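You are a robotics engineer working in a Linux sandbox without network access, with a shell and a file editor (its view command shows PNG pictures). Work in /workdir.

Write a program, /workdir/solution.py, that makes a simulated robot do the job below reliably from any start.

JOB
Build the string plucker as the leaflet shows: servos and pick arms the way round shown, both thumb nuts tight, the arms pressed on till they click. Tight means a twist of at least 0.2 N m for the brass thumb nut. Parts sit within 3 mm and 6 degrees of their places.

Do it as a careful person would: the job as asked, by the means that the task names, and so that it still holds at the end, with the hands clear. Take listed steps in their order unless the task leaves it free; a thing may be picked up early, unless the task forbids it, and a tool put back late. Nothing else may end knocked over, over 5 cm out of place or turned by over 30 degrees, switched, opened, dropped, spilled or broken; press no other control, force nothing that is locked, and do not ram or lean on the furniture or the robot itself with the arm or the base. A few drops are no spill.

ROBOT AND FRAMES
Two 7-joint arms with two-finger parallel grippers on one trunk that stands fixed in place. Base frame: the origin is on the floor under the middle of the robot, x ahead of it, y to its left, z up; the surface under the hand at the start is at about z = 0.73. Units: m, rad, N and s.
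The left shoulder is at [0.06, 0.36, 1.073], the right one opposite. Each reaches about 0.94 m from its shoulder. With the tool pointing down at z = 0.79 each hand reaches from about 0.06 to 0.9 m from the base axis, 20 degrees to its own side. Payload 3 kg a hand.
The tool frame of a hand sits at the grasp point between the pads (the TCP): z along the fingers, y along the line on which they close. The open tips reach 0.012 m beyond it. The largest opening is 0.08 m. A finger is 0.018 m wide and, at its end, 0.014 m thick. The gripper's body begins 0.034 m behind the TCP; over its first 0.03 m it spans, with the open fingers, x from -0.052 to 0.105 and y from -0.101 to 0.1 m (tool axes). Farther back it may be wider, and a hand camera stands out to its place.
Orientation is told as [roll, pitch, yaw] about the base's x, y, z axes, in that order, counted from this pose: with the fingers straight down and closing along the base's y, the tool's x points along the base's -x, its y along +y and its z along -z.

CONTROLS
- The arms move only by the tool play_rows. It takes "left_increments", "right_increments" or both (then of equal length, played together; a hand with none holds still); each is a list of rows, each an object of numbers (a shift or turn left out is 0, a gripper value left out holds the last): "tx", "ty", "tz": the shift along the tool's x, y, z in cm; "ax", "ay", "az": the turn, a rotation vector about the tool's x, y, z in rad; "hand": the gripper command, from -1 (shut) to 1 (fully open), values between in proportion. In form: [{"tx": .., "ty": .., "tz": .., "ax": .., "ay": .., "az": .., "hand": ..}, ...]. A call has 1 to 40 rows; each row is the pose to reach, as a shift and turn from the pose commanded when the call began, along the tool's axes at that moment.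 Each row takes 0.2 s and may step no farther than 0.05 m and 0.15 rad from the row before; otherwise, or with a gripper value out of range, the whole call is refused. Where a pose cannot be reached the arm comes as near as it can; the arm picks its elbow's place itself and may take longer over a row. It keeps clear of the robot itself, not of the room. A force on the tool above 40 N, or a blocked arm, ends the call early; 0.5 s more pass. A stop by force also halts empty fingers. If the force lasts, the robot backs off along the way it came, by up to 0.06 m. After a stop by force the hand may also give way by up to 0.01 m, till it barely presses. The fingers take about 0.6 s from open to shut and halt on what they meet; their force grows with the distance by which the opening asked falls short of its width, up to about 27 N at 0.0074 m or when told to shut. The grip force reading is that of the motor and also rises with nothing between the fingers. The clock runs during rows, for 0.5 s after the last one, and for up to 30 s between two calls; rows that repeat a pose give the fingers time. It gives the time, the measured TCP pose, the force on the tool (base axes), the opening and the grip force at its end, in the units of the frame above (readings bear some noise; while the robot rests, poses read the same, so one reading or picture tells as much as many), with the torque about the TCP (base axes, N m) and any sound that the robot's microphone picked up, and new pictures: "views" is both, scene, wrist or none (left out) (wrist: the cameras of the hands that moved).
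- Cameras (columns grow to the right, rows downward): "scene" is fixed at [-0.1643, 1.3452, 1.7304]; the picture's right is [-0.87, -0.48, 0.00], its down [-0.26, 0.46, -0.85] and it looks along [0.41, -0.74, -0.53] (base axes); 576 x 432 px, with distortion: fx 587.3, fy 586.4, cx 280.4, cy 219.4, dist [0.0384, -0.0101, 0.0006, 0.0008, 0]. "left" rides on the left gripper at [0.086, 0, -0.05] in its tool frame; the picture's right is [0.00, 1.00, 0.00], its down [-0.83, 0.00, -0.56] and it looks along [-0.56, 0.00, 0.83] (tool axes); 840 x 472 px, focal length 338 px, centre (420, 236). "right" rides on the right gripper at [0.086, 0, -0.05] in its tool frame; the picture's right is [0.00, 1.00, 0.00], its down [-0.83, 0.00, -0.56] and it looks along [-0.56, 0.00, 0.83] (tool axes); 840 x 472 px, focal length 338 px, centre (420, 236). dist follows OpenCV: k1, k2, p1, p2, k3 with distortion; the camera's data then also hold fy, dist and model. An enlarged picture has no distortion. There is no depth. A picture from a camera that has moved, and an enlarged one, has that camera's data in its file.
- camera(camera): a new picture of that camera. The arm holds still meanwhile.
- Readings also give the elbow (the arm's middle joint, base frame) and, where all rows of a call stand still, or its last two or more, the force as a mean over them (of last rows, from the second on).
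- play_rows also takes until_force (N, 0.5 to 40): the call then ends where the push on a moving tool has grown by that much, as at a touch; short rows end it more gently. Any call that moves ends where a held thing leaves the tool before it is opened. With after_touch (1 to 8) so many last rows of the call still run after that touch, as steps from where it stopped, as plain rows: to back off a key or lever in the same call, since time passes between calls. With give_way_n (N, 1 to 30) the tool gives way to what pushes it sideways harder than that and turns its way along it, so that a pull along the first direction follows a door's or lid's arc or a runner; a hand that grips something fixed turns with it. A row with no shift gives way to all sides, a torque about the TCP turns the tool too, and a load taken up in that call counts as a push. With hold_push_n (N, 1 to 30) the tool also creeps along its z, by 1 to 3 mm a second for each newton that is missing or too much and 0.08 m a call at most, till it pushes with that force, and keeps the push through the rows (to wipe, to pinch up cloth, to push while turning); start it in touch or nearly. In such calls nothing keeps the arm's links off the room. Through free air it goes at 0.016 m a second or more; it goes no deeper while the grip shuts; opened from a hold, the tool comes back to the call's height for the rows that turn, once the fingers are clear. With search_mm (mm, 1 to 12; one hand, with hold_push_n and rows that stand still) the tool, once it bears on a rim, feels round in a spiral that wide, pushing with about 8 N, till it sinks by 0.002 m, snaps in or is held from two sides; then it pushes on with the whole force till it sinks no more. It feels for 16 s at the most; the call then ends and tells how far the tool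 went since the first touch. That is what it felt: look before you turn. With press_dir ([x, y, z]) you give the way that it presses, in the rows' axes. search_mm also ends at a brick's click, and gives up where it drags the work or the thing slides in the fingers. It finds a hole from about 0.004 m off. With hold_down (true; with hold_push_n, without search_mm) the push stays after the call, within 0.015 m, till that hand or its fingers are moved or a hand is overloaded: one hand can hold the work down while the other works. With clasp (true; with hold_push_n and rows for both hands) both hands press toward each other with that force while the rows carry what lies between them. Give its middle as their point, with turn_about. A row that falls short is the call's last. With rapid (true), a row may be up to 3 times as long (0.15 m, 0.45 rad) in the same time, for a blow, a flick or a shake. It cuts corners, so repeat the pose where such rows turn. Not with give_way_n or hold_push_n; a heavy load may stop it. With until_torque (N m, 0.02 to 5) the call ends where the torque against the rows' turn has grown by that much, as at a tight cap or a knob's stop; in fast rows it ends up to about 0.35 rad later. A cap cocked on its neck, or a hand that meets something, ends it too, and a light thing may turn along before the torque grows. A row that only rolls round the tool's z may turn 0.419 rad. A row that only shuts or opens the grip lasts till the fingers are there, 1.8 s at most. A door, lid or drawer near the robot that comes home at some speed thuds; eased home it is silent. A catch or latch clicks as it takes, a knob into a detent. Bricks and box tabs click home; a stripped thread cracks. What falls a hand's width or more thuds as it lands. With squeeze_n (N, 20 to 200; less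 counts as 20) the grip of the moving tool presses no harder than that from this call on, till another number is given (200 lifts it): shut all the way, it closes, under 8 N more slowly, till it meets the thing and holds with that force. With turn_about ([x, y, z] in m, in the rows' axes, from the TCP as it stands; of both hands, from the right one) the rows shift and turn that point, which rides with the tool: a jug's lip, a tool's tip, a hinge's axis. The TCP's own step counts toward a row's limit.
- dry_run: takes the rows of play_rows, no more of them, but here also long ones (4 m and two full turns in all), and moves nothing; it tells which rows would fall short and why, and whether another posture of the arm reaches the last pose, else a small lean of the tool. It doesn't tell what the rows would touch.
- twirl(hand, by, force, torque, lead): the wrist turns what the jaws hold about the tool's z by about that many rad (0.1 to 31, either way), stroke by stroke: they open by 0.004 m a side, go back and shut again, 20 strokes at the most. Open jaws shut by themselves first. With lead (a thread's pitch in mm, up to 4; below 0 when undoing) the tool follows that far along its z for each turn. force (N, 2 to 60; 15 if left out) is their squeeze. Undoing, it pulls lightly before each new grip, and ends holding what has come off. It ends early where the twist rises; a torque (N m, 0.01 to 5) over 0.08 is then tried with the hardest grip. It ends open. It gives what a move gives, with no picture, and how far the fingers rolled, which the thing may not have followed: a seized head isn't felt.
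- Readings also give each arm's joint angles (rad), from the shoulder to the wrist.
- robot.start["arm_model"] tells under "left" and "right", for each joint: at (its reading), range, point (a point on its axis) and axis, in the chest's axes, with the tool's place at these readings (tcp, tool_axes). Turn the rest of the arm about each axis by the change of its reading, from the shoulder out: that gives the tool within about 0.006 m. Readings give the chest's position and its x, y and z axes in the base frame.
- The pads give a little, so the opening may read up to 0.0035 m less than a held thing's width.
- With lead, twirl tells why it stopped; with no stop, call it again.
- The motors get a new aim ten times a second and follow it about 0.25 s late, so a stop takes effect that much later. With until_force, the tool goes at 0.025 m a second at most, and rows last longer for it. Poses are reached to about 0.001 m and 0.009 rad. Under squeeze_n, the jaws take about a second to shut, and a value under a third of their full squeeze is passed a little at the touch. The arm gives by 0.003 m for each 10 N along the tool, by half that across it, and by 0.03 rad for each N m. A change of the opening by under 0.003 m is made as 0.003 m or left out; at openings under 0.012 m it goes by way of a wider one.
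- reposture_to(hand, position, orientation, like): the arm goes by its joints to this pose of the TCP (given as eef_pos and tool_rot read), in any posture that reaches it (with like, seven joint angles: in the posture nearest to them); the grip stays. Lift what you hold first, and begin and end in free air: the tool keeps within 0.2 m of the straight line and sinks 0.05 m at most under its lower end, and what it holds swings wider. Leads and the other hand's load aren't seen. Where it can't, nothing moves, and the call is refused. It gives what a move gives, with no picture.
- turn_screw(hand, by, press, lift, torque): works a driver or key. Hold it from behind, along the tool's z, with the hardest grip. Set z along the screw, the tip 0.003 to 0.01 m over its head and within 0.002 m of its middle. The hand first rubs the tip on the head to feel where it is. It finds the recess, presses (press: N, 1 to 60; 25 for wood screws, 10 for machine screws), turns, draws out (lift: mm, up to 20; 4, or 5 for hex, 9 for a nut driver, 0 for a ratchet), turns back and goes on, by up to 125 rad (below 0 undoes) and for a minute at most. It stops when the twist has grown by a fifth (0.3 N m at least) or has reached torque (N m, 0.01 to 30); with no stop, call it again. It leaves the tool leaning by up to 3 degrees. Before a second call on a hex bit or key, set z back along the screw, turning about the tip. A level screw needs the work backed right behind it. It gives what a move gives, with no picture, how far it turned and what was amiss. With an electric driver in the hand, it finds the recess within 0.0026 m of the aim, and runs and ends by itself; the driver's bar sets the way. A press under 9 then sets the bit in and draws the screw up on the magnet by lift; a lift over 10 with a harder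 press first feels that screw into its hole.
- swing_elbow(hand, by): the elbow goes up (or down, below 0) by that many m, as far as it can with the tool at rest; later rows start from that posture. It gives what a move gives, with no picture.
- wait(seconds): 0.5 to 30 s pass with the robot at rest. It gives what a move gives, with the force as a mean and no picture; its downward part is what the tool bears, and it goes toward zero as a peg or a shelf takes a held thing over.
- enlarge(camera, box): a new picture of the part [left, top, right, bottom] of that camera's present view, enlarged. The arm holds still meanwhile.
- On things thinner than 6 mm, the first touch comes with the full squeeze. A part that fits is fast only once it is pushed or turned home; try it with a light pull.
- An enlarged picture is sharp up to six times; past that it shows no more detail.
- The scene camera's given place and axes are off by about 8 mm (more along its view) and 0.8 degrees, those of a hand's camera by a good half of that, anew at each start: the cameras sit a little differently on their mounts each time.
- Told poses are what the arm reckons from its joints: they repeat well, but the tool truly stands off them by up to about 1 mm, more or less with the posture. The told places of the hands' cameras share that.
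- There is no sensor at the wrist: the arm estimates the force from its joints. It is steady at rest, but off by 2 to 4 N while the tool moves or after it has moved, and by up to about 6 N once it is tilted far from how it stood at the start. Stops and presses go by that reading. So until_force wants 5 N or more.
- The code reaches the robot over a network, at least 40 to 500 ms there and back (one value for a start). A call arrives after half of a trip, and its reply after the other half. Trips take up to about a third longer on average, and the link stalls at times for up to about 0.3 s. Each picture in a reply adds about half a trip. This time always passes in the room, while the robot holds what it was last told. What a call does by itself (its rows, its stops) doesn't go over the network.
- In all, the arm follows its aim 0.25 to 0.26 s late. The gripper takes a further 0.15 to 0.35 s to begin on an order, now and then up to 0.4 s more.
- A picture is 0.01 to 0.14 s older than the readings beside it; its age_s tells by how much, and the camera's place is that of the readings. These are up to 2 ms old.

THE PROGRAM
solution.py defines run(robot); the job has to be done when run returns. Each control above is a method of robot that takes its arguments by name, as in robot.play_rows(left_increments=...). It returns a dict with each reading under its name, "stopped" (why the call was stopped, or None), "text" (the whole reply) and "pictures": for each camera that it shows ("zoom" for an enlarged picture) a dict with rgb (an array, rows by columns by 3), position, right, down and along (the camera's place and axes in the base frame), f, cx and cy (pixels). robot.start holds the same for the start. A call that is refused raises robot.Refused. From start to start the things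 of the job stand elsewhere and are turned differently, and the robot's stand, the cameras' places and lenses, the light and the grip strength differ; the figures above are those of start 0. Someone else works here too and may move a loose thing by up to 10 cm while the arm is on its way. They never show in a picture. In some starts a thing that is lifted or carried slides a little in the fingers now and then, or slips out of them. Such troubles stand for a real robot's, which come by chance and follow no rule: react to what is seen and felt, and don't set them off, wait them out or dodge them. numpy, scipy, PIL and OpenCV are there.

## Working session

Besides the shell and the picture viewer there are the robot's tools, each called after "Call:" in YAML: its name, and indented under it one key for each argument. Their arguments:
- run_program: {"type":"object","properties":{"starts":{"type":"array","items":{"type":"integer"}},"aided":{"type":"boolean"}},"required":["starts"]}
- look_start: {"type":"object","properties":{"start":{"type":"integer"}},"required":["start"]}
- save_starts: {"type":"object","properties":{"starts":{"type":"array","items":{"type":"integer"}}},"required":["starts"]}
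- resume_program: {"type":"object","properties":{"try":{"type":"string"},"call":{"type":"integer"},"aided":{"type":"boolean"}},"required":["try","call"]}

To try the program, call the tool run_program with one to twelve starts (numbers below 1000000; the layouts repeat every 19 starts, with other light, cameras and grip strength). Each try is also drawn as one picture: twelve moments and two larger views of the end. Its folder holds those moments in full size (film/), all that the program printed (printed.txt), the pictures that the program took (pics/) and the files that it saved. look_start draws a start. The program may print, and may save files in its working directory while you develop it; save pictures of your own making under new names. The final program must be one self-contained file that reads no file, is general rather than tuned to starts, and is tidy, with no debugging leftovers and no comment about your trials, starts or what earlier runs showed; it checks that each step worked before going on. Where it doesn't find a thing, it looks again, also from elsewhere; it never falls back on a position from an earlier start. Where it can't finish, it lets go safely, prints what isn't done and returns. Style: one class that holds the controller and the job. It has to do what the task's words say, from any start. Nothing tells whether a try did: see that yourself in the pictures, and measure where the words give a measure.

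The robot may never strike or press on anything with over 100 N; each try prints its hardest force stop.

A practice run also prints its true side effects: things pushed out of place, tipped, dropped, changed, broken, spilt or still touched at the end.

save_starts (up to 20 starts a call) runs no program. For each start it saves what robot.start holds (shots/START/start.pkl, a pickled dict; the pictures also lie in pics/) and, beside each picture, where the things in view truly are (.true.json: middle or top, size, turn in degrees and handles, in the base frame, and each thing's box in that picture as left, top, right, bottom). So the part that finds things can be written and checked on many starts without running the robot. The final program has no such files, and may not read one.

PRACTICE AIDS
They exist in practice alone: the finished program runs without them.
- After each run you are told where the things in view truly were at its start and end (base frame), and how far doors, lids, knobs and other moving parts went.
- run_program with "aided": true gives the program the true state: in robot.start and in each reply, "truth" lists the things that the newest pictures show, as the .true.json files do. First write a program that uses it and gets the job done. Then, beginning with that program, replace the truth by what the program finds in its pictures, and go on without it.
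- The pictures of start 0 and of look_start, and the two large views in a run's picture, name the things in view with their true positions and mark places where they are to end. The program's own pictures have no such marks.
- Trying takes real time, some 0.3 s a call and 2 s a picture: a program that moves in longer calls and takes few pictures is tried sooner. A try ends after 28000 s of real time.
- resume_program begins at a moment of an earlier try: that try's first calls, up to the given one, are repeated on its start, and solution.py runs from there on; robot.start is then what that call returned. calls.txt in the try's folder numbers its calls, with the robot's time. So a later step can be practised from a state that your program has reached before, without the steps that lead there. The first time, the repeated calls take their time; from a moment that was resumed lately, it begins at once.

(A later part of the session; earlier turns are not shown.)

View /workdir/v/a.png

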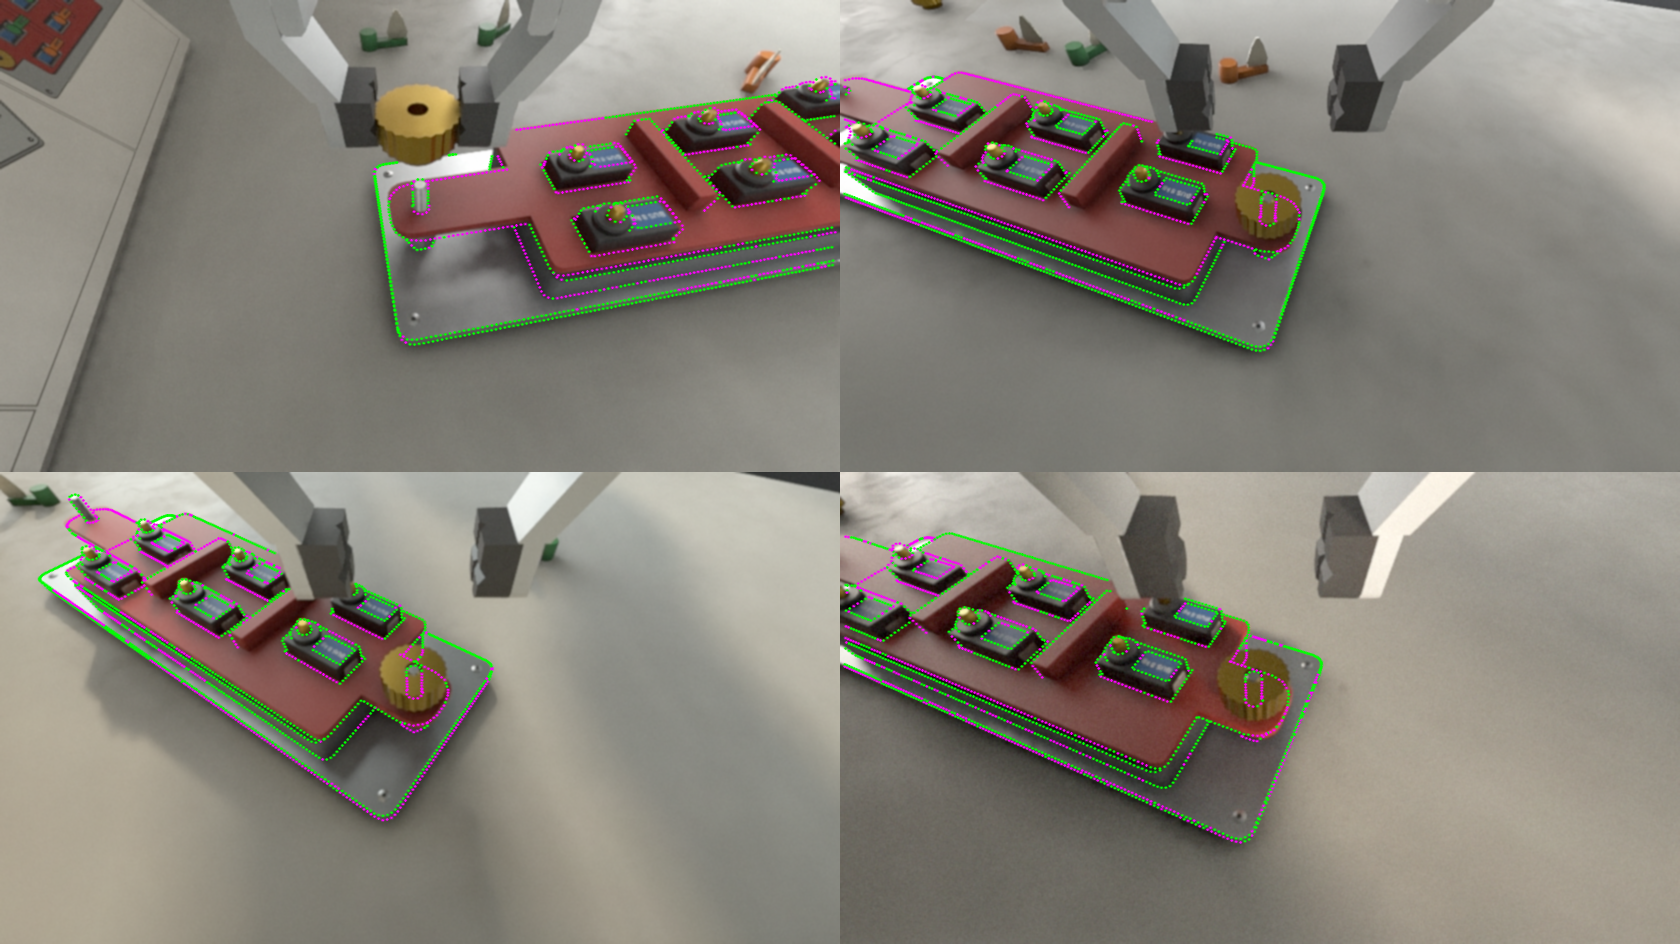

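```bash
cd /workdir && wc -l p*.py dev.py && cat p1.py
```

```text
  466 p1.py
  136 p2.py
  164 p3.py
  259 p4.py
  215 p5.py
  203 p6.py
   20 pfit.py
   78 dev.py
 1541 total
"""Builds the string plucker: six servos, the clamp plate, two thumb nuts, six pick arms.

Lengths are in mm and poses are 4 x 4 matrices in the base frame. Every thing has a model, which is
found in the hand cameras' pictures by its colours and then fitted to its edges.
"""
from contextlib import suppress
from itertools import chain, combinations, product
from operator import itemgetter
from types import SimpleNamespace

import cv2
import numpy as np
from numpy.linalg import inv, norm
from scipy import ndimage
from scipy.optimize import least_squares
from scipy.spatial import ConvexHull, KDTree
from scipy.spatial.transform import Rotation

HANDS = {"left": 1, "right": -1}
TABLE = 730.0
UP = np.array([0.0, 0.0, 1.0])
# Hue, its leeway (both in degrees) and the least saturation.
HUES = {"red": (0, 10, 0.33), "orange": (22, 12, 0.33), "gold": (47, 13, 0.36), "green": (132, 22, 0.22),
        "blue": (217, 15, 0.28)}

# The frame's own axes: origin on the block's top amid the pockets, x toward its long end.
POCKETS = [(66.0 * i, 10.5 * i + 31.5 * j) for j in (0.5, -0.5) for i in (-1, 0, 1)]
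STUDS = (-112.0, 140.0)
BLOCK = 25.0
PITCH, THREAD = 1.0, 6.5
TIGHT = 0.2


# ---------------------------------------------------------------- poses

def shift(x=0.0, y=0.0, z=0.0):
    pose = np.eye(4)
    pose[:3, 3] = x, y, z
    return pose


def turn(x=0.0, y=0.0, z=0.0):
    pose = np.eye(4)
    pose[:3, :3] = cv2.Rodrigues(np.array([x, y, z], float))[0]
    return pose


def from_vector(vector):
    return shift(*vector[:3]) @ turn(*vector[3:])


def to_vector(pose):
    return np.r_[pose[:3, 3], Rotation.from_matrix(pose[:3, :3]).as_rotvec()]


def carry(pose, points):
    return points @ pose[:3, :3].T + pose[:3, 3]


def unit(vectors):
    return vectors / np.maximum(norm(vectors, axis=-1, keepdims=True), 1e-9)


def wrap(angle):
    return (angle + np.pi) % (2 * np.pi) - np.pi


def headings(count):
    return [turn(z=2 * np.pi * k / count) for k in range(count)]


def lean_of(pose):
    return np.arctan2(norm(pose[:2, 2]), pose[2, 2])


def lies_flat(pose):
    return lean_of(pose) < 0.17 and abs(pose[2, 3] - TABLE) < 4


def best(results):
    return max(results, key=itemgetter(0))


def ranked(results):
    return sorted(results, key=itemgetter(0), reverse=True)


# ---------------------------------------------------------------- models

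def oblong(x, y, length, width, z, radius=0.01):
    angles = np.add.outer(np.arange(4), np.linspace(0, 1, 4)).ravel() * np.pi / 2
    corners = np.repeat([(1, 1), (-1, 1), (-1, -1), (1, -1)], 4, axis=0) * [length / 2 - radius, width / 2 - radius]
    return np.c_[corners + radius * np.c_[np.cos(angles), np.sin(angles)] + [x, y], np.full(16, z)]


def circle(x, radius, z, sides=24):
    angles = np.arange(sides) * 2 * np.pi / sides
    return np.c_[x + radius * np.cos(angles), radius * np.sin(angles), np.full(sides, z)]


def slab(x, y, length, width, bottom, top, radius=0.01, bevel=0.0):
    steps = [(bevel, 0), (0.3 * bevel, 0.3 * bevel), (0, bevel)] if bevel else [(0, 0)]
    return np.concatenate([oblong(x, y, length - 2 * inset, width - 2 * inset, z, max(radius - inset, 0.01))
                           for inset, rise in steps for z in (bottom + rise, top - rise)])


def lathe(x, *profile, sides=24):
    return np.concatenate([circle(x, radius, z, sides) for radius, z in profile])


def faces(solid):
    return np.unique(ConvexHull(solid).equations.round(4), axis=0)


def make_model(solids, loops=(), colour=None, paints=(), holes=(), pitch=0.7):
    """Convex solids, and loops of edges on their faces; its skin is kept as coloured points, too."""
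    corners = np.concatenate(solids)
    axes = [np.linspace(low + 0.2, high - 0.2, int((high - low) / pitch) + 2)
            for low, high in zip(corners.min(0), corners.max(0))]
    grid = np.stack(np.meshgrid(*axes, [1.0], indexing="ij"), -1)[:, :, :, 0].astype(np.float32)

    def within(group):
        return np.any([(grid @ faces(solid).T.astype(np.float32) < 0).all(-1) for solid in group], axis=0)

    filled = within(solids) & ~within(holes)
    skin = filled & ~ndimage.binary_erosion(filled)
    colours = np.full(filled.shape, colour or "", "U6")
    for name, solid in paints:
        colours[within([solid])] = name
    points = grid[skin][:, :3].astype(float)
    sparse = np.concatenate([corners, points])
    sparse = sparse[np.unique((sparse / 2.5).round(), axis=0, return_index=True)[1]]
    return SimpleNamespace(solids=solids, faces=[faces(solid) for solid in solids], loops=loops, pitch=pitch,
                           skin=points, colours=colours[skin], cloud=sparse, middle=points.mean(0))


def frame_model():
    solids = [slab(2, 0, 188, 80, -16.1, 0, 4), slab(14, -3, 286.2, 98.1, -22, -16.1, 6)]
    for x in STUDS:
        solids += [lathe(x, (6.9, -16.1), (6.9, 2.6), sides=6), lathe(x, (3, 2.6), (3, 19.6), (2, 20.6))]
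    loops = [oblong(x, y, 32.8, 16.8, 0) for x, y in POCKETS]
    return make_model(solids, loops + [oblong(2, 0, 188, 80, 0, 4), oblong(14, -3, 286.2, 98.1, -16.1, 6)], pitch=3)


def plate_model():
    solids = [slab(2, 0, 192, 78, 0, 3.5, 4), slab(14, 0, 278, 28, 0.1, 3.4, 11)]
    solids += [slab(x, 0, 8, 48, 2, 12.8, 0.8, 0.8) for x in (-33, 33)]
    loops = [oblong(x, y, 33.6, 17.6, 3.5) for x, y in POCKETS] + [circle(x, 3.5, 3.5) for x in STUDS]
    return make_model(solids, loops, "red", holes=[slab(x, y, 33.6, 17.6, -1, 5) for x, y in POCKETS], pitch=1.6)


def servo_model():
    band, shaft = slab(0, 0, 32.25, 16.25, 7.2, 14.8, 0.8), lathe(8, (2.92, 33), (2.92, 36.2), (1.64, 38))
    solids = [slab(0, 0, 32, 16, 0, 30, 1, 1), slab(0, 0, 43, 15, 16, 18.5, 0.4), band,
              lathe(8, (6.5, 29), (6.5, 32.3), (5.8, 33)), shaft]
    loops = [oblong(-7.5, 0, 16, 10, 30.05), oblong(0, 0, 32.25, 16.25, 14.8, 0.8)]
    return make_model(solids, loops, "dark", [("blue", band), ("blue", slab(-7.5, 0, 16, 10, 29, 31)), ("gold", shaft)])


def nut_model():
    solids = [lathe(0, (9, 0), (9, 5)), lathe(0, (12.8, 5), (12.8, 14.8))]
    return make_model(solids, [circle(0, 3, 14.8)], "gold", [("", lathe(0, (3, -1), (3, 16)))])


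def arm_model(colour):
    profile = [(7.4, 6), (8.4, 9.6), (4.9, 19.65), (1.07, 25.75)]
    blade = np.array([(22.9 + side * half, y, z) for half, z in profile for side in (-1, 1) for y in (-0.7, 0.7)])
    solids = [lathe(0, (7, 0), (7, 12.2), (6.2, 13)), slab(15.5, 0, 31, 8, 0, 6, 0.8, 0.8), blade]
    return make_model(solids, [circle(0, 6.2, 13)], colour, [("", blade)])


def leaflet_model():
    """It leans back by 30 degrees; the origin is the middle of its foot."""
    lean = turn(y=-np.pi / 3)
    panels = [oblong(73.5 + 133 * row, 135.4 * column, 133, 135.4, 0.2) for row in (0, 1) for column in (-1, 0, 1)]
    sheet = carry(lean, oblong(154, 0, 308, 423, 0))
    return make_model([np.r_[sheet, sheet + [14, 0, 0]]], [carry(lean, panel) for panel in panels], pitch=9)


def finger_model():
    """The finger on the tool's +y side when shut, a little larger than it is."""
    return make_model([slab(0, 7, 19.5, 15.5, -6.5, 12.3),
                       np.r_[oblong(0, 11, 20, 11, -5), oblong(0, 21, 23, 13, -24), oblong(0, 21, 24, 13, -40)]],
                      pitch=3)


def new_part(kind, pose, score=1.0):
    return SimpleNamespace(kind=kind, pose=pose, score=score, misses=0, examined=False)


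MODELS = {"frame": frame_model(), "plate": plate_model(), "servo": servo_model(), "nut": nut_model(),
          "green": arm_model("green"), "orange": arm_model("orange"), "leaflet": leaflet_model(),
          "finger": finger_model()}
ARMS = ("green", "orange")
APART = {"plate": 70}
# The least score of a part that is seen from close by to lie the right way up.
SURE = {"plate": 0.7, "servo": 0.7, "nut": 0.87, "green": 0.75, "orange": 0.75}
KEY_COLOURS = {"plate": "red", "servo": "blue", "nut": "gold", "green": "green", "orange": "orange"}


# ---------------------------------------------------------------- pictures

def project(view, points):
    local = (points - view.pose[:3, 3]) @ view.pose[:3, :3]
    return local[..., :2] / np.maximum(local[..., 2:], 1.0) * view.focal + view.centre


def meet_plane(view, pixels, point, normal=UP):
    """Where the rays of these pixels meet the plane through that point."""
    flat = (np.asarray(pixels) - view.centre) / view.focal
    rays = flat @ view.pose[:3, :2].T + view.pose[:3, 2]
    return view.pose[:3, 3] + rays * ((point - view.pose[:3, 3]) @ normal / (rays @ normal))[..., None]


def in_picture(view, points, border=4):
    pixels = project(view, points)
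    return ((pixels > border) & (pixels < np.array(view.image.shape[1::-1]) - 1 - border)).all(-1)


def hidden(view, points, bodies):
    """Which of the points lie behind one of the bodies, given as (kind, pose), or behind the fingers."""
    result = np.zeros(len(points), bool)
    for kind, pose in list(bodies) + view.fingers:
        local, eye = carry(inv(pose), points), carry(inv(pose), view.pose[:3, 3])
        for solid, planes in zip(MODELS[kind].solids, MODELS[kind].faces):
            middle = solid.mean(0)
            near = norm(np.cross(unit(local - eye), middle - eye), axis=1) < norm(solid - middle, axis=1).max()
            near &= ~result
            height = local[near] @ planes[:, :3].T + planes[:, 3] + 0.05
            rate = (eye - local[near]) @ planes[:, :3].T
            crossing = -height / np.where(abs(rate) < 1e-9, 1e-9, rate)
            result[near] = (np.where(rate < 0, crossing, 0).max(1, initial=0)
                            < np.where(rate >= 0, crossing, 1).min(1, initial=1))
    return result


def outline(view, bodies, step, blockers=()):
    """Points on the edges that the bodies show to this view, and the edges' directions."""
    eye, rings = view.pose[:3, 3], []
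    for kind, pose in bodies:
        for solid in MODELS[kind].solids:
            corners = carry(pose, solid)
            axis = unit(unit(corners - eye).mean(0))
            across = unit(np.cross(axis, [0.3, 0.5, 0.1]))
            local = (corners - eye) @ np.c_[across, np.cross(axis, across), axis]
            flat = (1000 * local[:, :2] / local[:, 2:]).astype(np.float32)
            rings.append(corners[cv2.convexHull(flat, returnPoints=False)[:, 0]])
        if pose[:3, 2] @ unit(eye - pose[:3, 3]) > 0.15:
            rings += [carry(pose, loop) for loop in MODELS[kind].loops]
    starts = np.concatenate(rings)
    spans = np.concatenate([np.roll(ring, -1, 0) - ring for ring in rings])
    ends = np.cumsum(norm(spans, axis=1))
    along = np.arange(step / 2, ends[-1], step)
    index = np.searchsorted(ends, along)
    directions = unit(spans[index])
    points = starts[index] + spans[index] - directions * (ends[index] - along)[:, None]
    shown = ~hidden(view, points, list(bodies) + list(blockers))
    return points[shown], directions[shown]


def edges_near(view, points, directions, reach):
    """For each point: the way across its edge, its pixel size, and the offsets and strengths of edges seen there."""
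    across = unit(np.cross(directions, points - view.pose[:3, 3]))
    pixels = project(view, points)
    along = unit(project(view, points + 0.1 * directions) - pixels)
    normal = along[:, ::-1] * [1, -1]
    gain = ((project(view, points + 0.1 * across) - pixels) * normal).sum(1) / 0.1
    normal, size = normal * np.sign(gain)[:, None], 1 / abs(gain)
    steps = np.arange(-np.ceil(reach / np.median(size)) - 3, np.ceil(reach / np.median(size)) + 3.5)
    line = pixels[:, None] + normal[:, None] * steps[:, None]
    profile = np.mean([cv2.remap(view.image, (line + side * along[:, None]).astype(np.float32), None,
                                 cv2.INTER_LINEAR, borderMode=cv2.BORDER_REPLICATE) for side in (-2, -1, 0, 1, 2)], 0)
    slope = norm(profile[:, 2:] - profile[:, :-2], axis=2)
    before, peak, after = slope[:, :-2], slope[:, 1:-1], slope[:, 2:]
    offsets = steps[2:-2] + np.clip(0.5 * (before - after) / np.minimum(before - 2 * peak + after, -1e-6), -1, 1)
    contrast = peak / np.sqrt(profile[:, 2:-2].mean(2) + 10)
    strengths = np.where((peak > before) & (peak >= after) & (contrast > 0.35), contrast**2 / (contrast**2 + 4), 0)
    return across, size, offsets * size[:, None], strengths


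def fit_edges(views, edges_of, pivot, spread, reach):
    """The small motion that lays edges on those of the pictures, the share of them that agree, and its certainty.

    edges_of(view, motion) gives the edges; spread is how far the motion may go along and about the pivot's axes.
    """
    vector, prior = np.zeros(6), np.diag(np.asarray(spread, float) ** -2)
    score, information = 0.0, prior
    for width in np.geomspace(reach / 2, 0.15, 5):
        motion, origin, found = pivot @ from_vector(vector) @ inv(pivot), vector.copy(), []
        for view in views:
            points, directions = edges_of(view, motion)
            shown = in_picture(view, points)
            if shown.sum() >= 12:
                across, size, offsets, strengths = edges_near(view, points[shown], directions[shown], 2.5 * width)
                across, levers = across @ pivot[:3, :3], carry(inv(pivot), points[shown]) - vector[:3]
                found.append((np.c_[across, np.cross(levers, across)], size, offsets, strengths))
        if not found:
            return np.eye(4), 0.0, prior
        for _ in range(6):
            information, pull, agree = prior.copy(), -prior @ vector, []
            for jacobian, size, offsets, strengths in found:
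                misses = offsets - (jacobian @ (vector - origin))[:, None]
                slack = np.hypot(width, 0.6 * size)
                weights = strengths * np.exp(-0.5 * (misses / slack[:, None]) ** 2)
                mass = weights.sum(1) + 1e-9
                trust = mass / (mass + 0.08) / (0.3 * slack + 0.7 * size + 0.15) ** 2
                information += jacobian.T @ (jacobian * trust[:, None])
                pull += jacobian.T @ (trust * (weights * misses).sum(1) / mass)
                agree.append(((strengths > 0.06) & (abs(misses) < np.hypot(0.35, 0.8 * size)[:, None])).any(1))
            vector = vector + np.linalg.solve(information, pull)
        score = np.concatenate(agree).mean()
    return pivot @ from_vector(vector) @ inv(pivot), score, information


def fit_bodies(views, bodies, blockers, pivot, spread, reach):
    """fit_edges for bodies that move as one."""
    def edges_of(view, motion):
        step = max(MODELS[bodies[0][0]].pitch / 3, 3 * norm(pivot[:3, 3] - view.pose[:3, 3]) / view.focal)
        return outline(view, [(kind, motion @ pose) for kind, pose in bodies], step, blockers)

    return fit_edges(views, edges_of, pivot, spread, reach)


def colour_map(view, name):
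    """How surely each pixel has this colour, from 0 to 1."""
    if name not in view.maps:
        hue, saturation, value = cv2.split(cv2.cvtColor((view.image + 3) / view.white, cv2.COLOR_RGB2HSV))
        if name == "dark":
            size = int(0.05 * view.focal) | 1
            ground = cv2.morphologyEx(cv2.blur(value, (4, 4))[::4, ::4], cv2.MORPH_CLOSE, np.ones((size, size)))
            ground = cv2.resize(ground, value.shape[::-1])
            view.maps[name] = np.clip((0.75 - value / ground) / 0.25, 0, 1) * (1 - colour_map(view, "blue"))
        else:
            middle, leeway, least = HUES[name]
            off = abs((hue - middle + 180) % 360 - 180)
            view.maps[name] = np.clip((leeway - off) / 5 + 0.5, 0, 1) * np.clip(1.5 * saturation / least - 1, 0, 1)
    return view.maps[name]


def match_colours(view, kind, poses, reach, normal=UP, blockers=None):
    """Slides each pose along the plane to where the model's colours fit best; gives (score, pose) for each."""
    model = MODELS[kind]
    middle = carry(poses[0], model.middle)
    axis = unit(middle - view.pose[:3, 3])
    across = unit(np.cross(view.pose[:3, 1], axis))
    cell = 1.5 * model.pitch
    half, spare = int(1.3 * norm(model.skin - model.middle, axis=1).max() / cell) + 4, int(reach / cell)
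    facing = SimpleNamespace(pose=view.pose.copy(), focal=norm(middle - view.pose[:3, 3]) / cell, centre=half)
    facing.pose[:3, :3] = np.c_[across, np.cross(axis, across), axis]
    ticks = np.arange(-spare, 2 * half + spare + 1)
    source = project(view, meet_plane(facing, np.stack(np.meshgrid(ticks, ticks), -1), middle, axis))
    names, labels = np.unique(model.colours, return_inverse=True)
    maps = {label: cv2.remap(colour_map(view, name), source.astype(np.float32), None, cv2.INTER_LINEAR)
            for label, name in enumerate(names) if name}
    results = []
    for pose in poses:
        points = carry(pose, model.skin)
        order = np.argsort(-points @ axis)
        columns, rows = np.clip(project(facing, points[order]).round().astype(int), 0, 2 * half).T
        front = np.full((2 * half + 1,) * 2, -1)
        front[rows, columns] = order
        body = front >= 0
        around = cv2.dilate(body.astype(np.float32), np.ones((7, 7)))
        if blockers is not None:
            around[body] = in_picture(view, points[front[body]], 0) & ~hidden(view, points[front[body]], blockers)
        total, weight = 0.0, 1e-9
        for label, seen in maps.items():
            patch = (body & (labels[front] == label)) * around
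            area = patch.sum() + 1
            total = total + cv2.matchTemplate(seen, 1.7 * patch - 0.7 * around, cv2.TM_CCORR) / area**0.5
            weight += area**0.5
        _, score, _, place = cv2.minMaxLoc(total / weight)
        centre = carry(pose, model.middle)
        moved = meet_plane(facing, project(facing, centre) + place - spare, centre, normal)
        results.append((score, shift(*(moved - centre)) @ pose))
    return results


def match_in_space(views, kind, poses, reach):
    """match_colours in several views at once: each pose goes to where the lines of sight to its matches cross."""
    middle, results = MODELS[kind].middle, []
    for pose, *matches in zip(poses, *(match_colours(view, kind, poses, reach) for view in views)):
        scores = np.array([max(score, 0.01) for score, _ in matches])
        points = np.array([carry(match, middle) for _, match in matches])
        rays = unit(points - [view.pose[:3, 3] for view in views])
        pulls = (1.001 * np.eye(3) - rays[:, None] * rays[:, :, None]) * scores[:, None, None] ** 2
        point = np.linalg.solve(pulls.sum(0), np.einsum("vij,vj->i", pulls, points))
        score = np.mean(scores / (1 + (norm(np.cross(rays, points - point), axis=1) / 8) ** 2))
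        results.append((score, shift(*point - carry(pose, middle)) @ pose))
    return results


def match_attitudes(views, kind, spot):
    """The few likeliest poses of a part that lies anyhow near the spot."""
    middle, steps = shift(*MODELS[kind].middle), np.array(list(product((0, -1, 1), repeat=3)))
    leans = [turn(*Rotation.align_vectors([UP], [unit(step)])[0].as_rotvec()) for step in steps[1:]]
    guesses = [shift(*spot) @ heading @ lean @ inv(middle) for heading in headings(24) for lean in leans]
    axes, found = [2] if kind == "nut" else [0, 1, 2], []
    for _, pose in ranked(match_in_space(views, kind, guesses, 35 + APART.get(kind, 0))):
        if len(found) < 8 and all((pose.T @ other)[axes, axes].min() < 0.85 for other in found):
            found.append(pose)
    for angle in (0.2, 0.1, 0.05):
        found = [best(match_in_space(views, kind, [pose @ middle @ turn(*angle * step) @ inv(middle)
                                                   for step in steps], 10))[1] for pose in found]
    return found


def blanked(view, bodies):
    """The view with the colours of these bodies taken out of its colour maps."""
    maps = {"dark": colour_map(view, "dark")}
    for name in HUES:
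        keep = np.ones(view.image.shape[:2], np.float32)
        for kind, pose in bodies:
            points = carry(pose, MODELS[kind].skin[MODELS[kind].colours == name])
            columns, rows = project(view, points[in_picture(view, points, 0)]).astype(int).T
            keep[rows, columns] = 0
        maps[name] = colour_map(view, name) * cv2.erode(keep, np.ones((int(view.focal / 50) | 1,) * 2))
    return SimpleNamespace(**{**vars(view), "maps": maps})


def colour_spots(view, kind, height):
    """The places, at that height, of the patches that have this kind's colour."""
    mask = (colour_map(view, KEY_COLOURS[kind]) > 0.5).astype(np.uint8)
    _, _, stats, centres = cv2.connectedComponentsWithStats(cv2.morphologyEx(mask, cv2.MORPH_CLOSE, np.ones((3, 3))))
    least, most = (1500, 25000) if kind == "plate" else (25, 1500)
    spots = []
    for index in 1 + np.argsort(-stats[1:, cv2.CC_STAT_AREA]):
        spot = meet_plane(view, centres[index], height * UP)
        depth = (spot - view.pose[:3, 3]) @ view.pose[:3, 2]
        area = stats[index, cv2.CC_STAT_AREA] * (depth / view.focal) ** 2
        if 0 < depth < 600 and least < area < most and all(norm(spot - other) > 14 for other in spots):
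            spots.append(spot)
    return spots


def edge_maps(view):
    """For eight directions: how clearly an edge of that direction passes near each pixel."""
    if "edges" not in view.maps:
        grey = cv2.GaussianBlur(np.sqrt(view.image.mean(2) + 10), (0, 0), 0.8)
        dx, dy = cv2.Sobel(grey, cv2.CV_32F, 1, 0), cv2.Sobel(grey, cv2.CV_32F, 0, 1)
        power = dx**2 + dy**2
        strength, angle = power / (power + 0.3 + 8 * np.median(power)), np.arctan2(dx, -dy)
        maps = np.array([cv2.dilate(strength * np.cos(angle - k * np.pi / 8) ** 16, np.ones((5, 5))) for k in range(8)])
        view.maps["edges"] = np.pad(ndimage.uniform_filter(maps, (1, 3, 3))[:, 1:-1, 1:-1], ((0, 0), (1, 1), (1, 1)))
    return view.maps["edges"]


def match_edges(view, bodies, motions, reach, step):
    """Slides each motion of the bodies over the table to where their edges fit best; (score, motion), best first."""
    ticks = np.arange(-reach, reach + 1, 5.0)
    slides = np.array(list(product(ticks, ticks, [0.0])))
    maps, results = edge_maps(view), []
    _, height, width = maps.shape
    lens = view.pose[:3, :3] @ [[view.focal, 0, 0], [0, view.focal, 0], [*view.centre + 0.5, 1]]
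    for motion in motions:
        points, directions = outline(view, [(kind, motion @ pose) for kind, pose in bodies], step)
        dx, dy = (project(view, points + directions) - project(view, points)).T
        layers = (np.arctan2(dy, dx) * 8 / np.pi).round().astype(np.int32) % 8
        u, v, w = np.float32((points - view.pose[:3, 3]) @ lens).T[:, :, None] + np.float32(slides @ lens).T[:, None]
        w = np.maximum(w, 1)
        rows, columns = np.clip(v / w, 0, height - 1).astype(np.int32), np.clip(u / w, 0, width - 1).astype(np.int32)
        votes = maps.take((layers[:, None] * height + rows) * width + columns).sum(0)
        results.append((votes.max() / max(len(points), 1), shift(*slides[votes.argmax()]) @ motion))
    return ranked(results)
```

```bash
cd /workdir && cat p2.py p3.py
```

```text
# ---------------------------------------------------------------- the robot's shape and reach

DOWN = np.diag([-1.0, 1.0, -1.0, 1.0])
CAMERA = shift(86.2, 0, -50.4) @ turn(y=-np.arcsin(0.562)) @ turn(z=np.pi / 2)
UPPER_ARM, FOREARM, FOREARM_BEND, WRIST_OFFSET, HAND_LENGTH = 326.6, 392.8, 0.21, 88.0, 207.0
# Edges of the +y fingertip that the hand's camera sees; y counts from the pad's face.
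TIP_EDGES = np.array([[(-8.7, 2, -5.2), (-8.7, 7.5, -5.2)], [(8.7, 2, -5.15), (8.7, 8, -5.15)],
                      [(8.7, 9.45, -4), (8.7, 9.45, 8)], [(8.2, 2.5, 10.45), (8.2, 13, 10.45)],
                      [(8.7, 14.35, -4), (8.7, 14.35, 8)]])
TILTS = (0, 0.2, -0.2, 0.35, -0.4, 0.45, 0.55, -0.6, 0.65, 0.8)
STEEP_TILTS = np.linspace(-0.6, 0.9, 21)
# The bounds of the workplace, to its right and behind it, in the leaflet's axes.
WALLS = np.array([(x, -565, z) for x in range(-600, 190, 15) for z in range(0, 600, 15)]
                 + [(185, y, z) for y in range(-565, 600, 15) for z in range(0, 600, 15)], float)


def tool_pose(x, y, z, yaw=0.0, tilt=0.0):
    """Fingers down; a positive tilt leans the hand away from its camera's side."""
    return shift(x, y, z) @ turn(z=yaw) @ turn(y=tilt) @ DOWN


def shoulder(hand):
    return np.array([60.0, 360.0 * HANDS[hand], 1073.0])


def lean_and_yaw(hand, tool):
    """The tool's lean as a rotation vector, its yaw within the wrist's range, and how far that is from mid-range."""
    axis = np.cross(-UP, tool[:3, 2])
    lean = unit(axis) * np.arctan2(norm(axis), -tool[2, 2])
    level = turn(*-lean) @ tool @ DOWN
    outward = tool[:3, 3] - HAND_LENGTH * tool[:3, 2] - shoulder(hand)
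    middle = np.arctan2(outward[1], outward[0]) - HANDS[hand] * np.pi / 4
    twist = wrap(np.arctan2(level[1, 0], level[0, 0]) - middle)
    return lean, middle + twist, twist


def strain(hand, tool):
    """How near the arm comes to its limits at this pose: 0 at ease, infinite beyond them."""
    wrist = tool[:3, 3] - HAND_LENGTH * tool[:3, 2] - shoulder(hand)
    wrist -= WRIST_OFFSET * unit(wrist - tool[:3, 2] * (wrist @ tool[:3, 2]))
    span, twist = norm(wrist), abs(lean_and_yaw(hand, tool)[2])
    spare, beyond = UPPER_ARM + FOREARM - span, -HANDS[hand] * tool[1, 3]
    if spare < 2 or span < 230 or twist > 2.7 or beyond > 230:
        return np.inf
    outward = unit(wrist * [1, 1, 0])
    forearm = (np.arccos(-wrist[2] / span) - FOREARM_BEND
               - np.arccos((FOREARM**2 + span**2 - UPPER_ARM**2) / (2 * FOREARM * span)))
    bend = forearm - np.arctan2(tool[:3, 2] @ outward, -tool[2, 2]) - 0.4 * abs(tool[:3, 2] @ np.cross(UP, outward))
    if bend < 0.1:
        return np.inf
    return max(0, 1 - spare / 40) ** 2 * 4 + max(0, twist - 2.1) * 3 + max(0, beyond) / 150


def between(hand, start, end, step=45.0, swing=0.13):
    """Poses from start to end that ease in and out; the wrist turns the way round that its range allows."""
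    first, last = (np.r_[pose[:3, 3], np.hstack(lean_and_yaw(hand, pose)[:2])] for pose in (start, end))
    way = last - first
    count = int(1.3 * max(norm(way[:3]) / step, norm(way[3:]) / swing)) + 1
    shares = np.arange(1, count + 1) / count
    states = first + np.outer(shares - 0.25 * np.sin(2 * np.pi * shares) / (2 * np.pi), way)
    return [from_vector(state[:6]) @ turn(z=state[6]) @ DOWN for state in states]


def hand_boxes(opening):
    """Low and high corners, in the tool's axes, of boxes that enclose the hand; the two fingertips come first."""
    finger = np.array([[(-9, 0, -6), (9, 14.2, 12)], [(-10.5, 6, -15), (10.5, 21, -6)],
                       [(-11.5, 9, -34), (11.5, 27, -15)]]) + [0, opening / 2, 0]
    fingers = [np.sort(box * [1, side, 1], axis=0) for box in finger for side in (1, -1)]
    return np.array(fingers + [[(-20, -102, -100), (20, 102, -34)], [(-52, -18, -80), (-20, 18, -42)],
                               [(72, -14, -68), (92, 14, -35)], [(20, -14, -80), (105, 14, -48)],
                               [(-65, -95, -280), (65, 95, -95)]])


def clearance(tool, boxes, cloud):
    """The least distance, up to 25 mm, from the boxes to the cloud's points."""
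    local = carry(inv(tool), cloud)
    local = local[((local > boxes[:, 0].min(0) - 25) & (local < boxes[:, 1].max(0) + 25)).all(1)]
    gaps = np.maximum(np.maximum(boxes[:, :1] - local, local - boxes[:, 1:]), 0)
    return np.sqrt((gaps**2).sum(2).min(initial=25.0**2))


def lowest(tool, boxes):
    return tool[2, 3] + (boxes * tool[2, :3]).min(1).sum(1).min()


def grasps(yaws, width, tips, x=0.0, backs=(0,), drop=None, cost=0.0):
    """Tool poses in a part's axes, with the fingertips at that height and the jaws closing on that width.

    backs are shifts toward the side that the hand leans to; drop, for grasps that a part can be mounted with,
    is how far over its seat the fingers have to let it go.
    """
    found = []
    for yaw, back, tilt in product(np.radians(yaws), backs, TILTS):
        height = tips + 3 + 9 * np.cos(tilt) + 5.7 * abs(np.sin(tilt))
        pose = shift(x) @ turn(z=yaw) @ tool_pose(2 * np.sin(tilt) - back * np.sign(tilt), 0, height, 0, tilt)
        if abs(tilt) > 0.3 or not back:
            found.append(SimpleNamespace(pose=pose, width=width, tilt=tilt, drop=drop,
                                         cost=cost + 4 * abs(tilt) + 1.5 * back / max(*backs, 1)))
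    return found


def pinches(kind, pose):
    """Grasps for a part that lies at this pose, whichever way up."""
    found = []
    for (centre, axis, width), side in product(PINCHES[kind], (1, -1)):
        closing = side * unit(np.cross(pose[:3, 2], UP + 1e-3) if axis is None else pose[:3, axis])
        slope = np.arcsin(closing[2] - np.clip(closing[2], -0.12, 0.12))
        jaws = shift(*carry(pose, np.array(centre))) @ turn(z=np.arctan2(-closing[0], closing[1])) @ turn(x=slope)
        for tilt, (aside, depth) in product(STEEP_TILTS, ((0, 3), (2, 6), (4, 8), (5, 9))):
            tool = jaws @ tool_pose(0, 0, 0, 0, tilt) @ shift(aside * np.sign(tilt), 0, -depth)
            found.append(SimpleNamespace(pose=inv(pose) @ tool, width=width, cost=aside**2 / 8 + 4 * abs(slope)))
    return found


# The middle, axis and width of each way to take a part between the jaws; a nut is taken across any diameter.
PINCHES = {"servo": [((0, 0, 17), 0, 43), ((0, 0, 16), 1, 16), ((-9, 0, 15), 2, 30)], "plate": [],
           "nut": [((0, 0, 10), None, 26), ((0, 0, 7.4), 2, 15)]}
PINCHES["green"] = PINCHES["orange"] = [((12, 0, 3.5), 0, 38), ((0, 0, 6.5), 1, 14), ((0, 0, 6.5), 2, 13)]
GRASPS = {"servo": grasps((90, 270), 32, 20.3, drop=0) + grasps((0, 180), 16, 18, backs=(0, 6)),
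          "plate": (grasps((90, 270), 74, 5, backs=(0, 7, 14), drop=8.5)
                    + [grasp for x in (-33, 33) for grasp in grasps((90, 270), 8, 5, x, (0, 7, 14), 11.5, 2)
                       + grasps((0, 180), 48, 5, x, drop=0, cost=3)]),
          "nut": grasps(range(0, 360, 20), 26, 6, drop=0)}
GRASPS["green"] = GRASPS["orange"] = (grasps((0, 180), 14, 2.5, backs=(0, 2), drop=0)
                                      + grasps((90, 270), 38, 1.5, 12, (0, 2), cost=1)
                                      + grasps((25, 50, 130, 155, 205, 230, 310, 335), 14, 7, cost=1))

# Where the parts belong, in the frame's axes and in the leaflet's order.
SEATS = [("servo", shift(x, y, -15.8)) for x, y in POCKETS] + [("plate", shift(z=2.7))]
SEATS += [("nut", shift(x, 0, 6.2)) for x in STUDS]
SEATS += [("green" if index < 3 else "orange", shift(x + 8, y, 17.2)) for index, (x, y) in enumerate(POCKETS)]
# How far above its seat a part first meets the assembly, and from where on it is well on its way in.
ENTRY = {"servo": 16.0, "plate": 19.5, "nut": 14.5, "green": 5.0, "orange": 5.0}
ENGAGED = {"servo": 6.0, "plate": 12.5, "nut": 10.0, "green": 3.0, "orange": 3.0}


class Plucker:
    """The controller and the job."""

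    # Hand, then x, y, z, yaw and tilt of the tool: two rounds of places to look at the table from.
    VIEWPOINTS = ([("left", 550, 240, 1030, 0, 0.45), ("left", 720, 240, 1030, 0, 0.3),
                   ("left", 620, 0, 1050, 0, 0.35), ("right", 660, 0, 1030, 0, -0.3),
                   ("right", 720, -240, 1030, 0, 0.3), ("right", 550, -240, 1030, 0, 0.45)],
                  [("right", 600, -380, 1000, -0.3, 0.35), ("right", 750, -350, 1000, 0, 0.1),
                   ("right", 740, -110, 1000, 0, 0.15), ("right", 540, -90, 1000, 0.2, 0.4),
                   ("left", 540, 90, 1000, -0.2, 0.4), ("left", 740, 110, 1000, 0, 0.15),
                   ("left", 750, 350, 1000, 0, 0.1), ("left", 600, 380, 1000, 0.3, 0.35)])

    def __init__(self, robot):
        self.robot = robot
        self.reply = robot.start
        self.bias = {hand: np.zeros(6) for hand in HANDS}
        self.mount = {hand: CAMERA for hand in HANDS}
        self.white = {}
        self.frame = None
        self.leaflet = None
        self.loose = []
        self.built = []
        self.held = None
        self.lost = None
        self.hand = "left"
        self.flaws = []

    # ------------------------------------------------------------ moving

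    def tool(self, hand):
        """The tool's pose; its readings are brought into line with the place that its camera reports."""
        pose = np.eye(4)
        pose[:3, :3] = Rotation.from_euler("xyz", self.reply[f"{hand}_tool_rot"]).as_matrix()
        place = 1000 * np.array(self.reply[f"{hand}_eef_pos"])
        return shift(*place) @ from_vector(self.bias[hand]) @ pose @ DOWN

    def opening(self, hand):
        return 1000 * self.reply[f"{hand}_opening"]

    def play(self, hand, rows, **options):
        """Plays the rows and tells whether they ran to their end."""
        self.reply = self.robot.play_rows(**{f"{hand}_increments": rows}, **options)
        return not self.reply["stopped"] and "out of reach" not in self.reply["text"]

    def follow(self, hand, poses, opening=None, **options):
        for first in range(0, len(poses), 40):
            back = inv(self.tool(hand))
            steps = [to_vector(back @ pose) / [10, 10, 10, 1, 1, 1] for pose in poses[first:first + 40]]
            rows = [dict(zip(("tx", "ty", "tz", "ax", "ay", "az"), step.tolist())) for step in steps]
            if opening is not None:
                rows[-1 if len(rows) < 4 else -4]["hand"] = min(opening / 40 - 1, 1.0)
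            if not self.play(hand, rows, **options):
                return False
        return True

    def move(self, hand, target, step=20.0, **options):
        return self.follow(hand, between(hand, self.tool(hand), target, step), **options)

    def settle(self, hand, target, within=0.4, lever=40.0, tries=3):
        """Repeats a move until the tool is there; lever is the length that its turn is weighed with."""
        for _ in range(tries):
            miss = to_vector(inv(self.tool(hand)) @ target)
            if max(norm(miss[:3]), lever * norm(miss[3:])) < within:
                return
            self.move(hand, target)

    def grip(self, hand, opening):
        self.play(hand, [{"hand": min(opening / 40 - 1, 1.0)}] * 2)

    def bodies(self, without=None):
        """All that is known to stand on the table, as (kind, pose)."""
        bodies = [(part.kind, part.pose) for part in self.loose if part is not without]
        if self.leaflet is not None:
            bodies.append(("leaflet", self.leaflet))
        return bodies + (self.assembly() if self.frame is not None else [])

    def assembly(self):
        return [("frame", self.frame)] + [(kind, self.frame @ seat) for kind, seat in self.built]

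    def obstacles(self, without=None):
        clouds = [carry(pose, MODELS[kind].cloud) for kind, pose in self.bodies(without)]
        return np.concatenate(clouds + [WALLS[:0] if self.leaflet is None else carry(self.leaflet, WALLS)])

    def go(self, hand, target, opening=None):
        """Goes up, across and down, as high as it takes for the hand and its load to clear everything."""
        start, cloud = self.tool(hand), self.obstacles()
        boxes = hand_boxes(max(self.opening(hand), opening or 0))
        boxes[0, 0, 1] = boxes[1, 0, 1]
        if self.held and self.held.hand == hand:
            load = carry(self.held.pose, MODELS[self.held.kind].cloud)
            boxes = np.r_[boxes, [[load.min(0), load.max(0)]]]
        for height in np.arange(min(start[2, 3], target[2, 3], 1050), 1070, 12):
            rise, fall = (shift(z=max(0, height - pose[2, 3])) @ pose for pose in (start, target))
            if all(clearance(pose, boxes, cloud) > 12 and lowest(pose, boxes) > TABLE + 15
                   for pose in between(hand, rise, fall, 20.0)):
                break
        legs = [(start, rise, 20.0), (rise, fall, 35.0 if self.held else 45.0), (fall, target, 20.0)]
        poses = [pose for a, b, step in legs if not np.allclose(a, b) for pose in between(hand, a, b, step) + [b]]
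        if not self.follow(hand, poses, opening):
            raise RuntimeError(f"the {hand} hand was held up: {self.reply['stopped'] or 'out of reach'}")

    def park(self, hand):
        bound = -350 if self.leaflet is None else self.leaflet[1, 3] - 440
        target = tool_pose(630, max(450 * HANDS[hand], bound), 1020)
        if norm((self.tool(hand) - target)[:3, 3]) > 20:
            self.go(hand, target)

    def travel(self, hand, target, opening=None):
        self.park("left" if hand == "right" else "right")
        self.hand = hand
        if abs(self.reply[f"{hand}_joint angles"][2]) > 0.6:
            log('   swing', self.reply[f"{hand}_joint angles"], self.reply[f"{hand}_elbow"], self.reply[f"{hand}_eef_pos"])
            self.reply = self.robot.swing_elbow(hand=hand, by=0.1)
            log('   swung', self.reply[f"{hand}_joint angles"], self.reply[f"{hand}_elbow"], self.reply[f"{hand}_eef_pos"])
        self.go(hand, target, opening)

    # ------------------------------------------------------------ seeing

    def make_view(self, hand, picture):
        told = shift(*1000 * np.array(picture["position"]))
        told[:3, :3] = Rotation.from_matrix(np.c_[picture["right"], picture["down"], picture["along"]]).as_matrix()
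        tool = told @ inv(CAMERA)
        self.bias[hand] = np.zeros(6)
        read = self.tool(hand)
        self.bias[hand] = np.r_[tool[:3, 3] - read[:3, 3], to_vector(tool @ inv(read))[3:]]
        image = cv2.GaussianBlur(np.asarray(picture["rgb"], np.float32), (0, 0), 0.7)
        if hand not in self.white:
            pixels = image[::4, ::4].reshape(-1, 3) + 3
            self.white[hand] = np.median(pixels / pixels.mean(1, keepdims=True), axis=0)
        fingers = [("finger", tool @ side @ shift(y=self.opening(hand) / 2)) for side in headings(2)]
        return SimpleNamespace(hand=hand, tool=tool, pose=tool @ self.mount[hand], focal=picture["f"], image=image,
                               centre=np.array([picture["cx"], picture["cy"]]) - 0.5, white=self.white[hand],
                               fingers=fingers, opening=self.opening(hand), maps={})

    def look(self, hand):
        self.play(hand, [{}], views="wrist")
        return self.make_view(hand, self.reply["pictures"][hand])

    def look_closer(self, view, point, zoom):
        """An enlarged view of the point, from where the camera that took the given view is now."""
        hand = view.hand
        self.play(hand, [{}])
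        whole = SimpleNamespace(**{**vars(view), "pose": self.tool(hand) @ self.mount[hand]})
        size = np.array(view.image.shape[1::-1])
        half = size / zoom / 2
        centre = np.clip(project(whole, point), half, size - half)
        box = [int(edge) for edge in np.r_[centre - half, centre + half]]
        return self.make_view(hand, self.robot.enlarge(camera=hand, box=box)["pictures"]["zoom"])

    def look_around(self, hand, point, height=130.0):
        """Yields views of the point from different sides, the easiest first."""
        cloud, found, sides = self.obstacles(), [], []
        for heading, back in product(headings(12), (20, 70, 140, 220)):
            tool = shift(*point) @ heading @ tool_pose(-back, 0, height + back / 3, 0, -max(0, back - 70) / 500)
            cost = strain(hand, tool) + back / 50 + abs(to_vector(heading)[5]) / 4
            if cost < np.inf and clearance(tool, hand_boxes(80), cloud) > 20:
                found.append((cost, tool))
        for _, tool in sorted(found, key=itemgetter(0)):
            side = unit((tool @ CAMERA)[:3, 3] - point)
            if len(sides) < 3 and all(side @ other < 0.8 for other in sides):
                sides.append(side)
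                self.travel(hand, tool, None if self.held else 80)
                yield self.look(hand)
```

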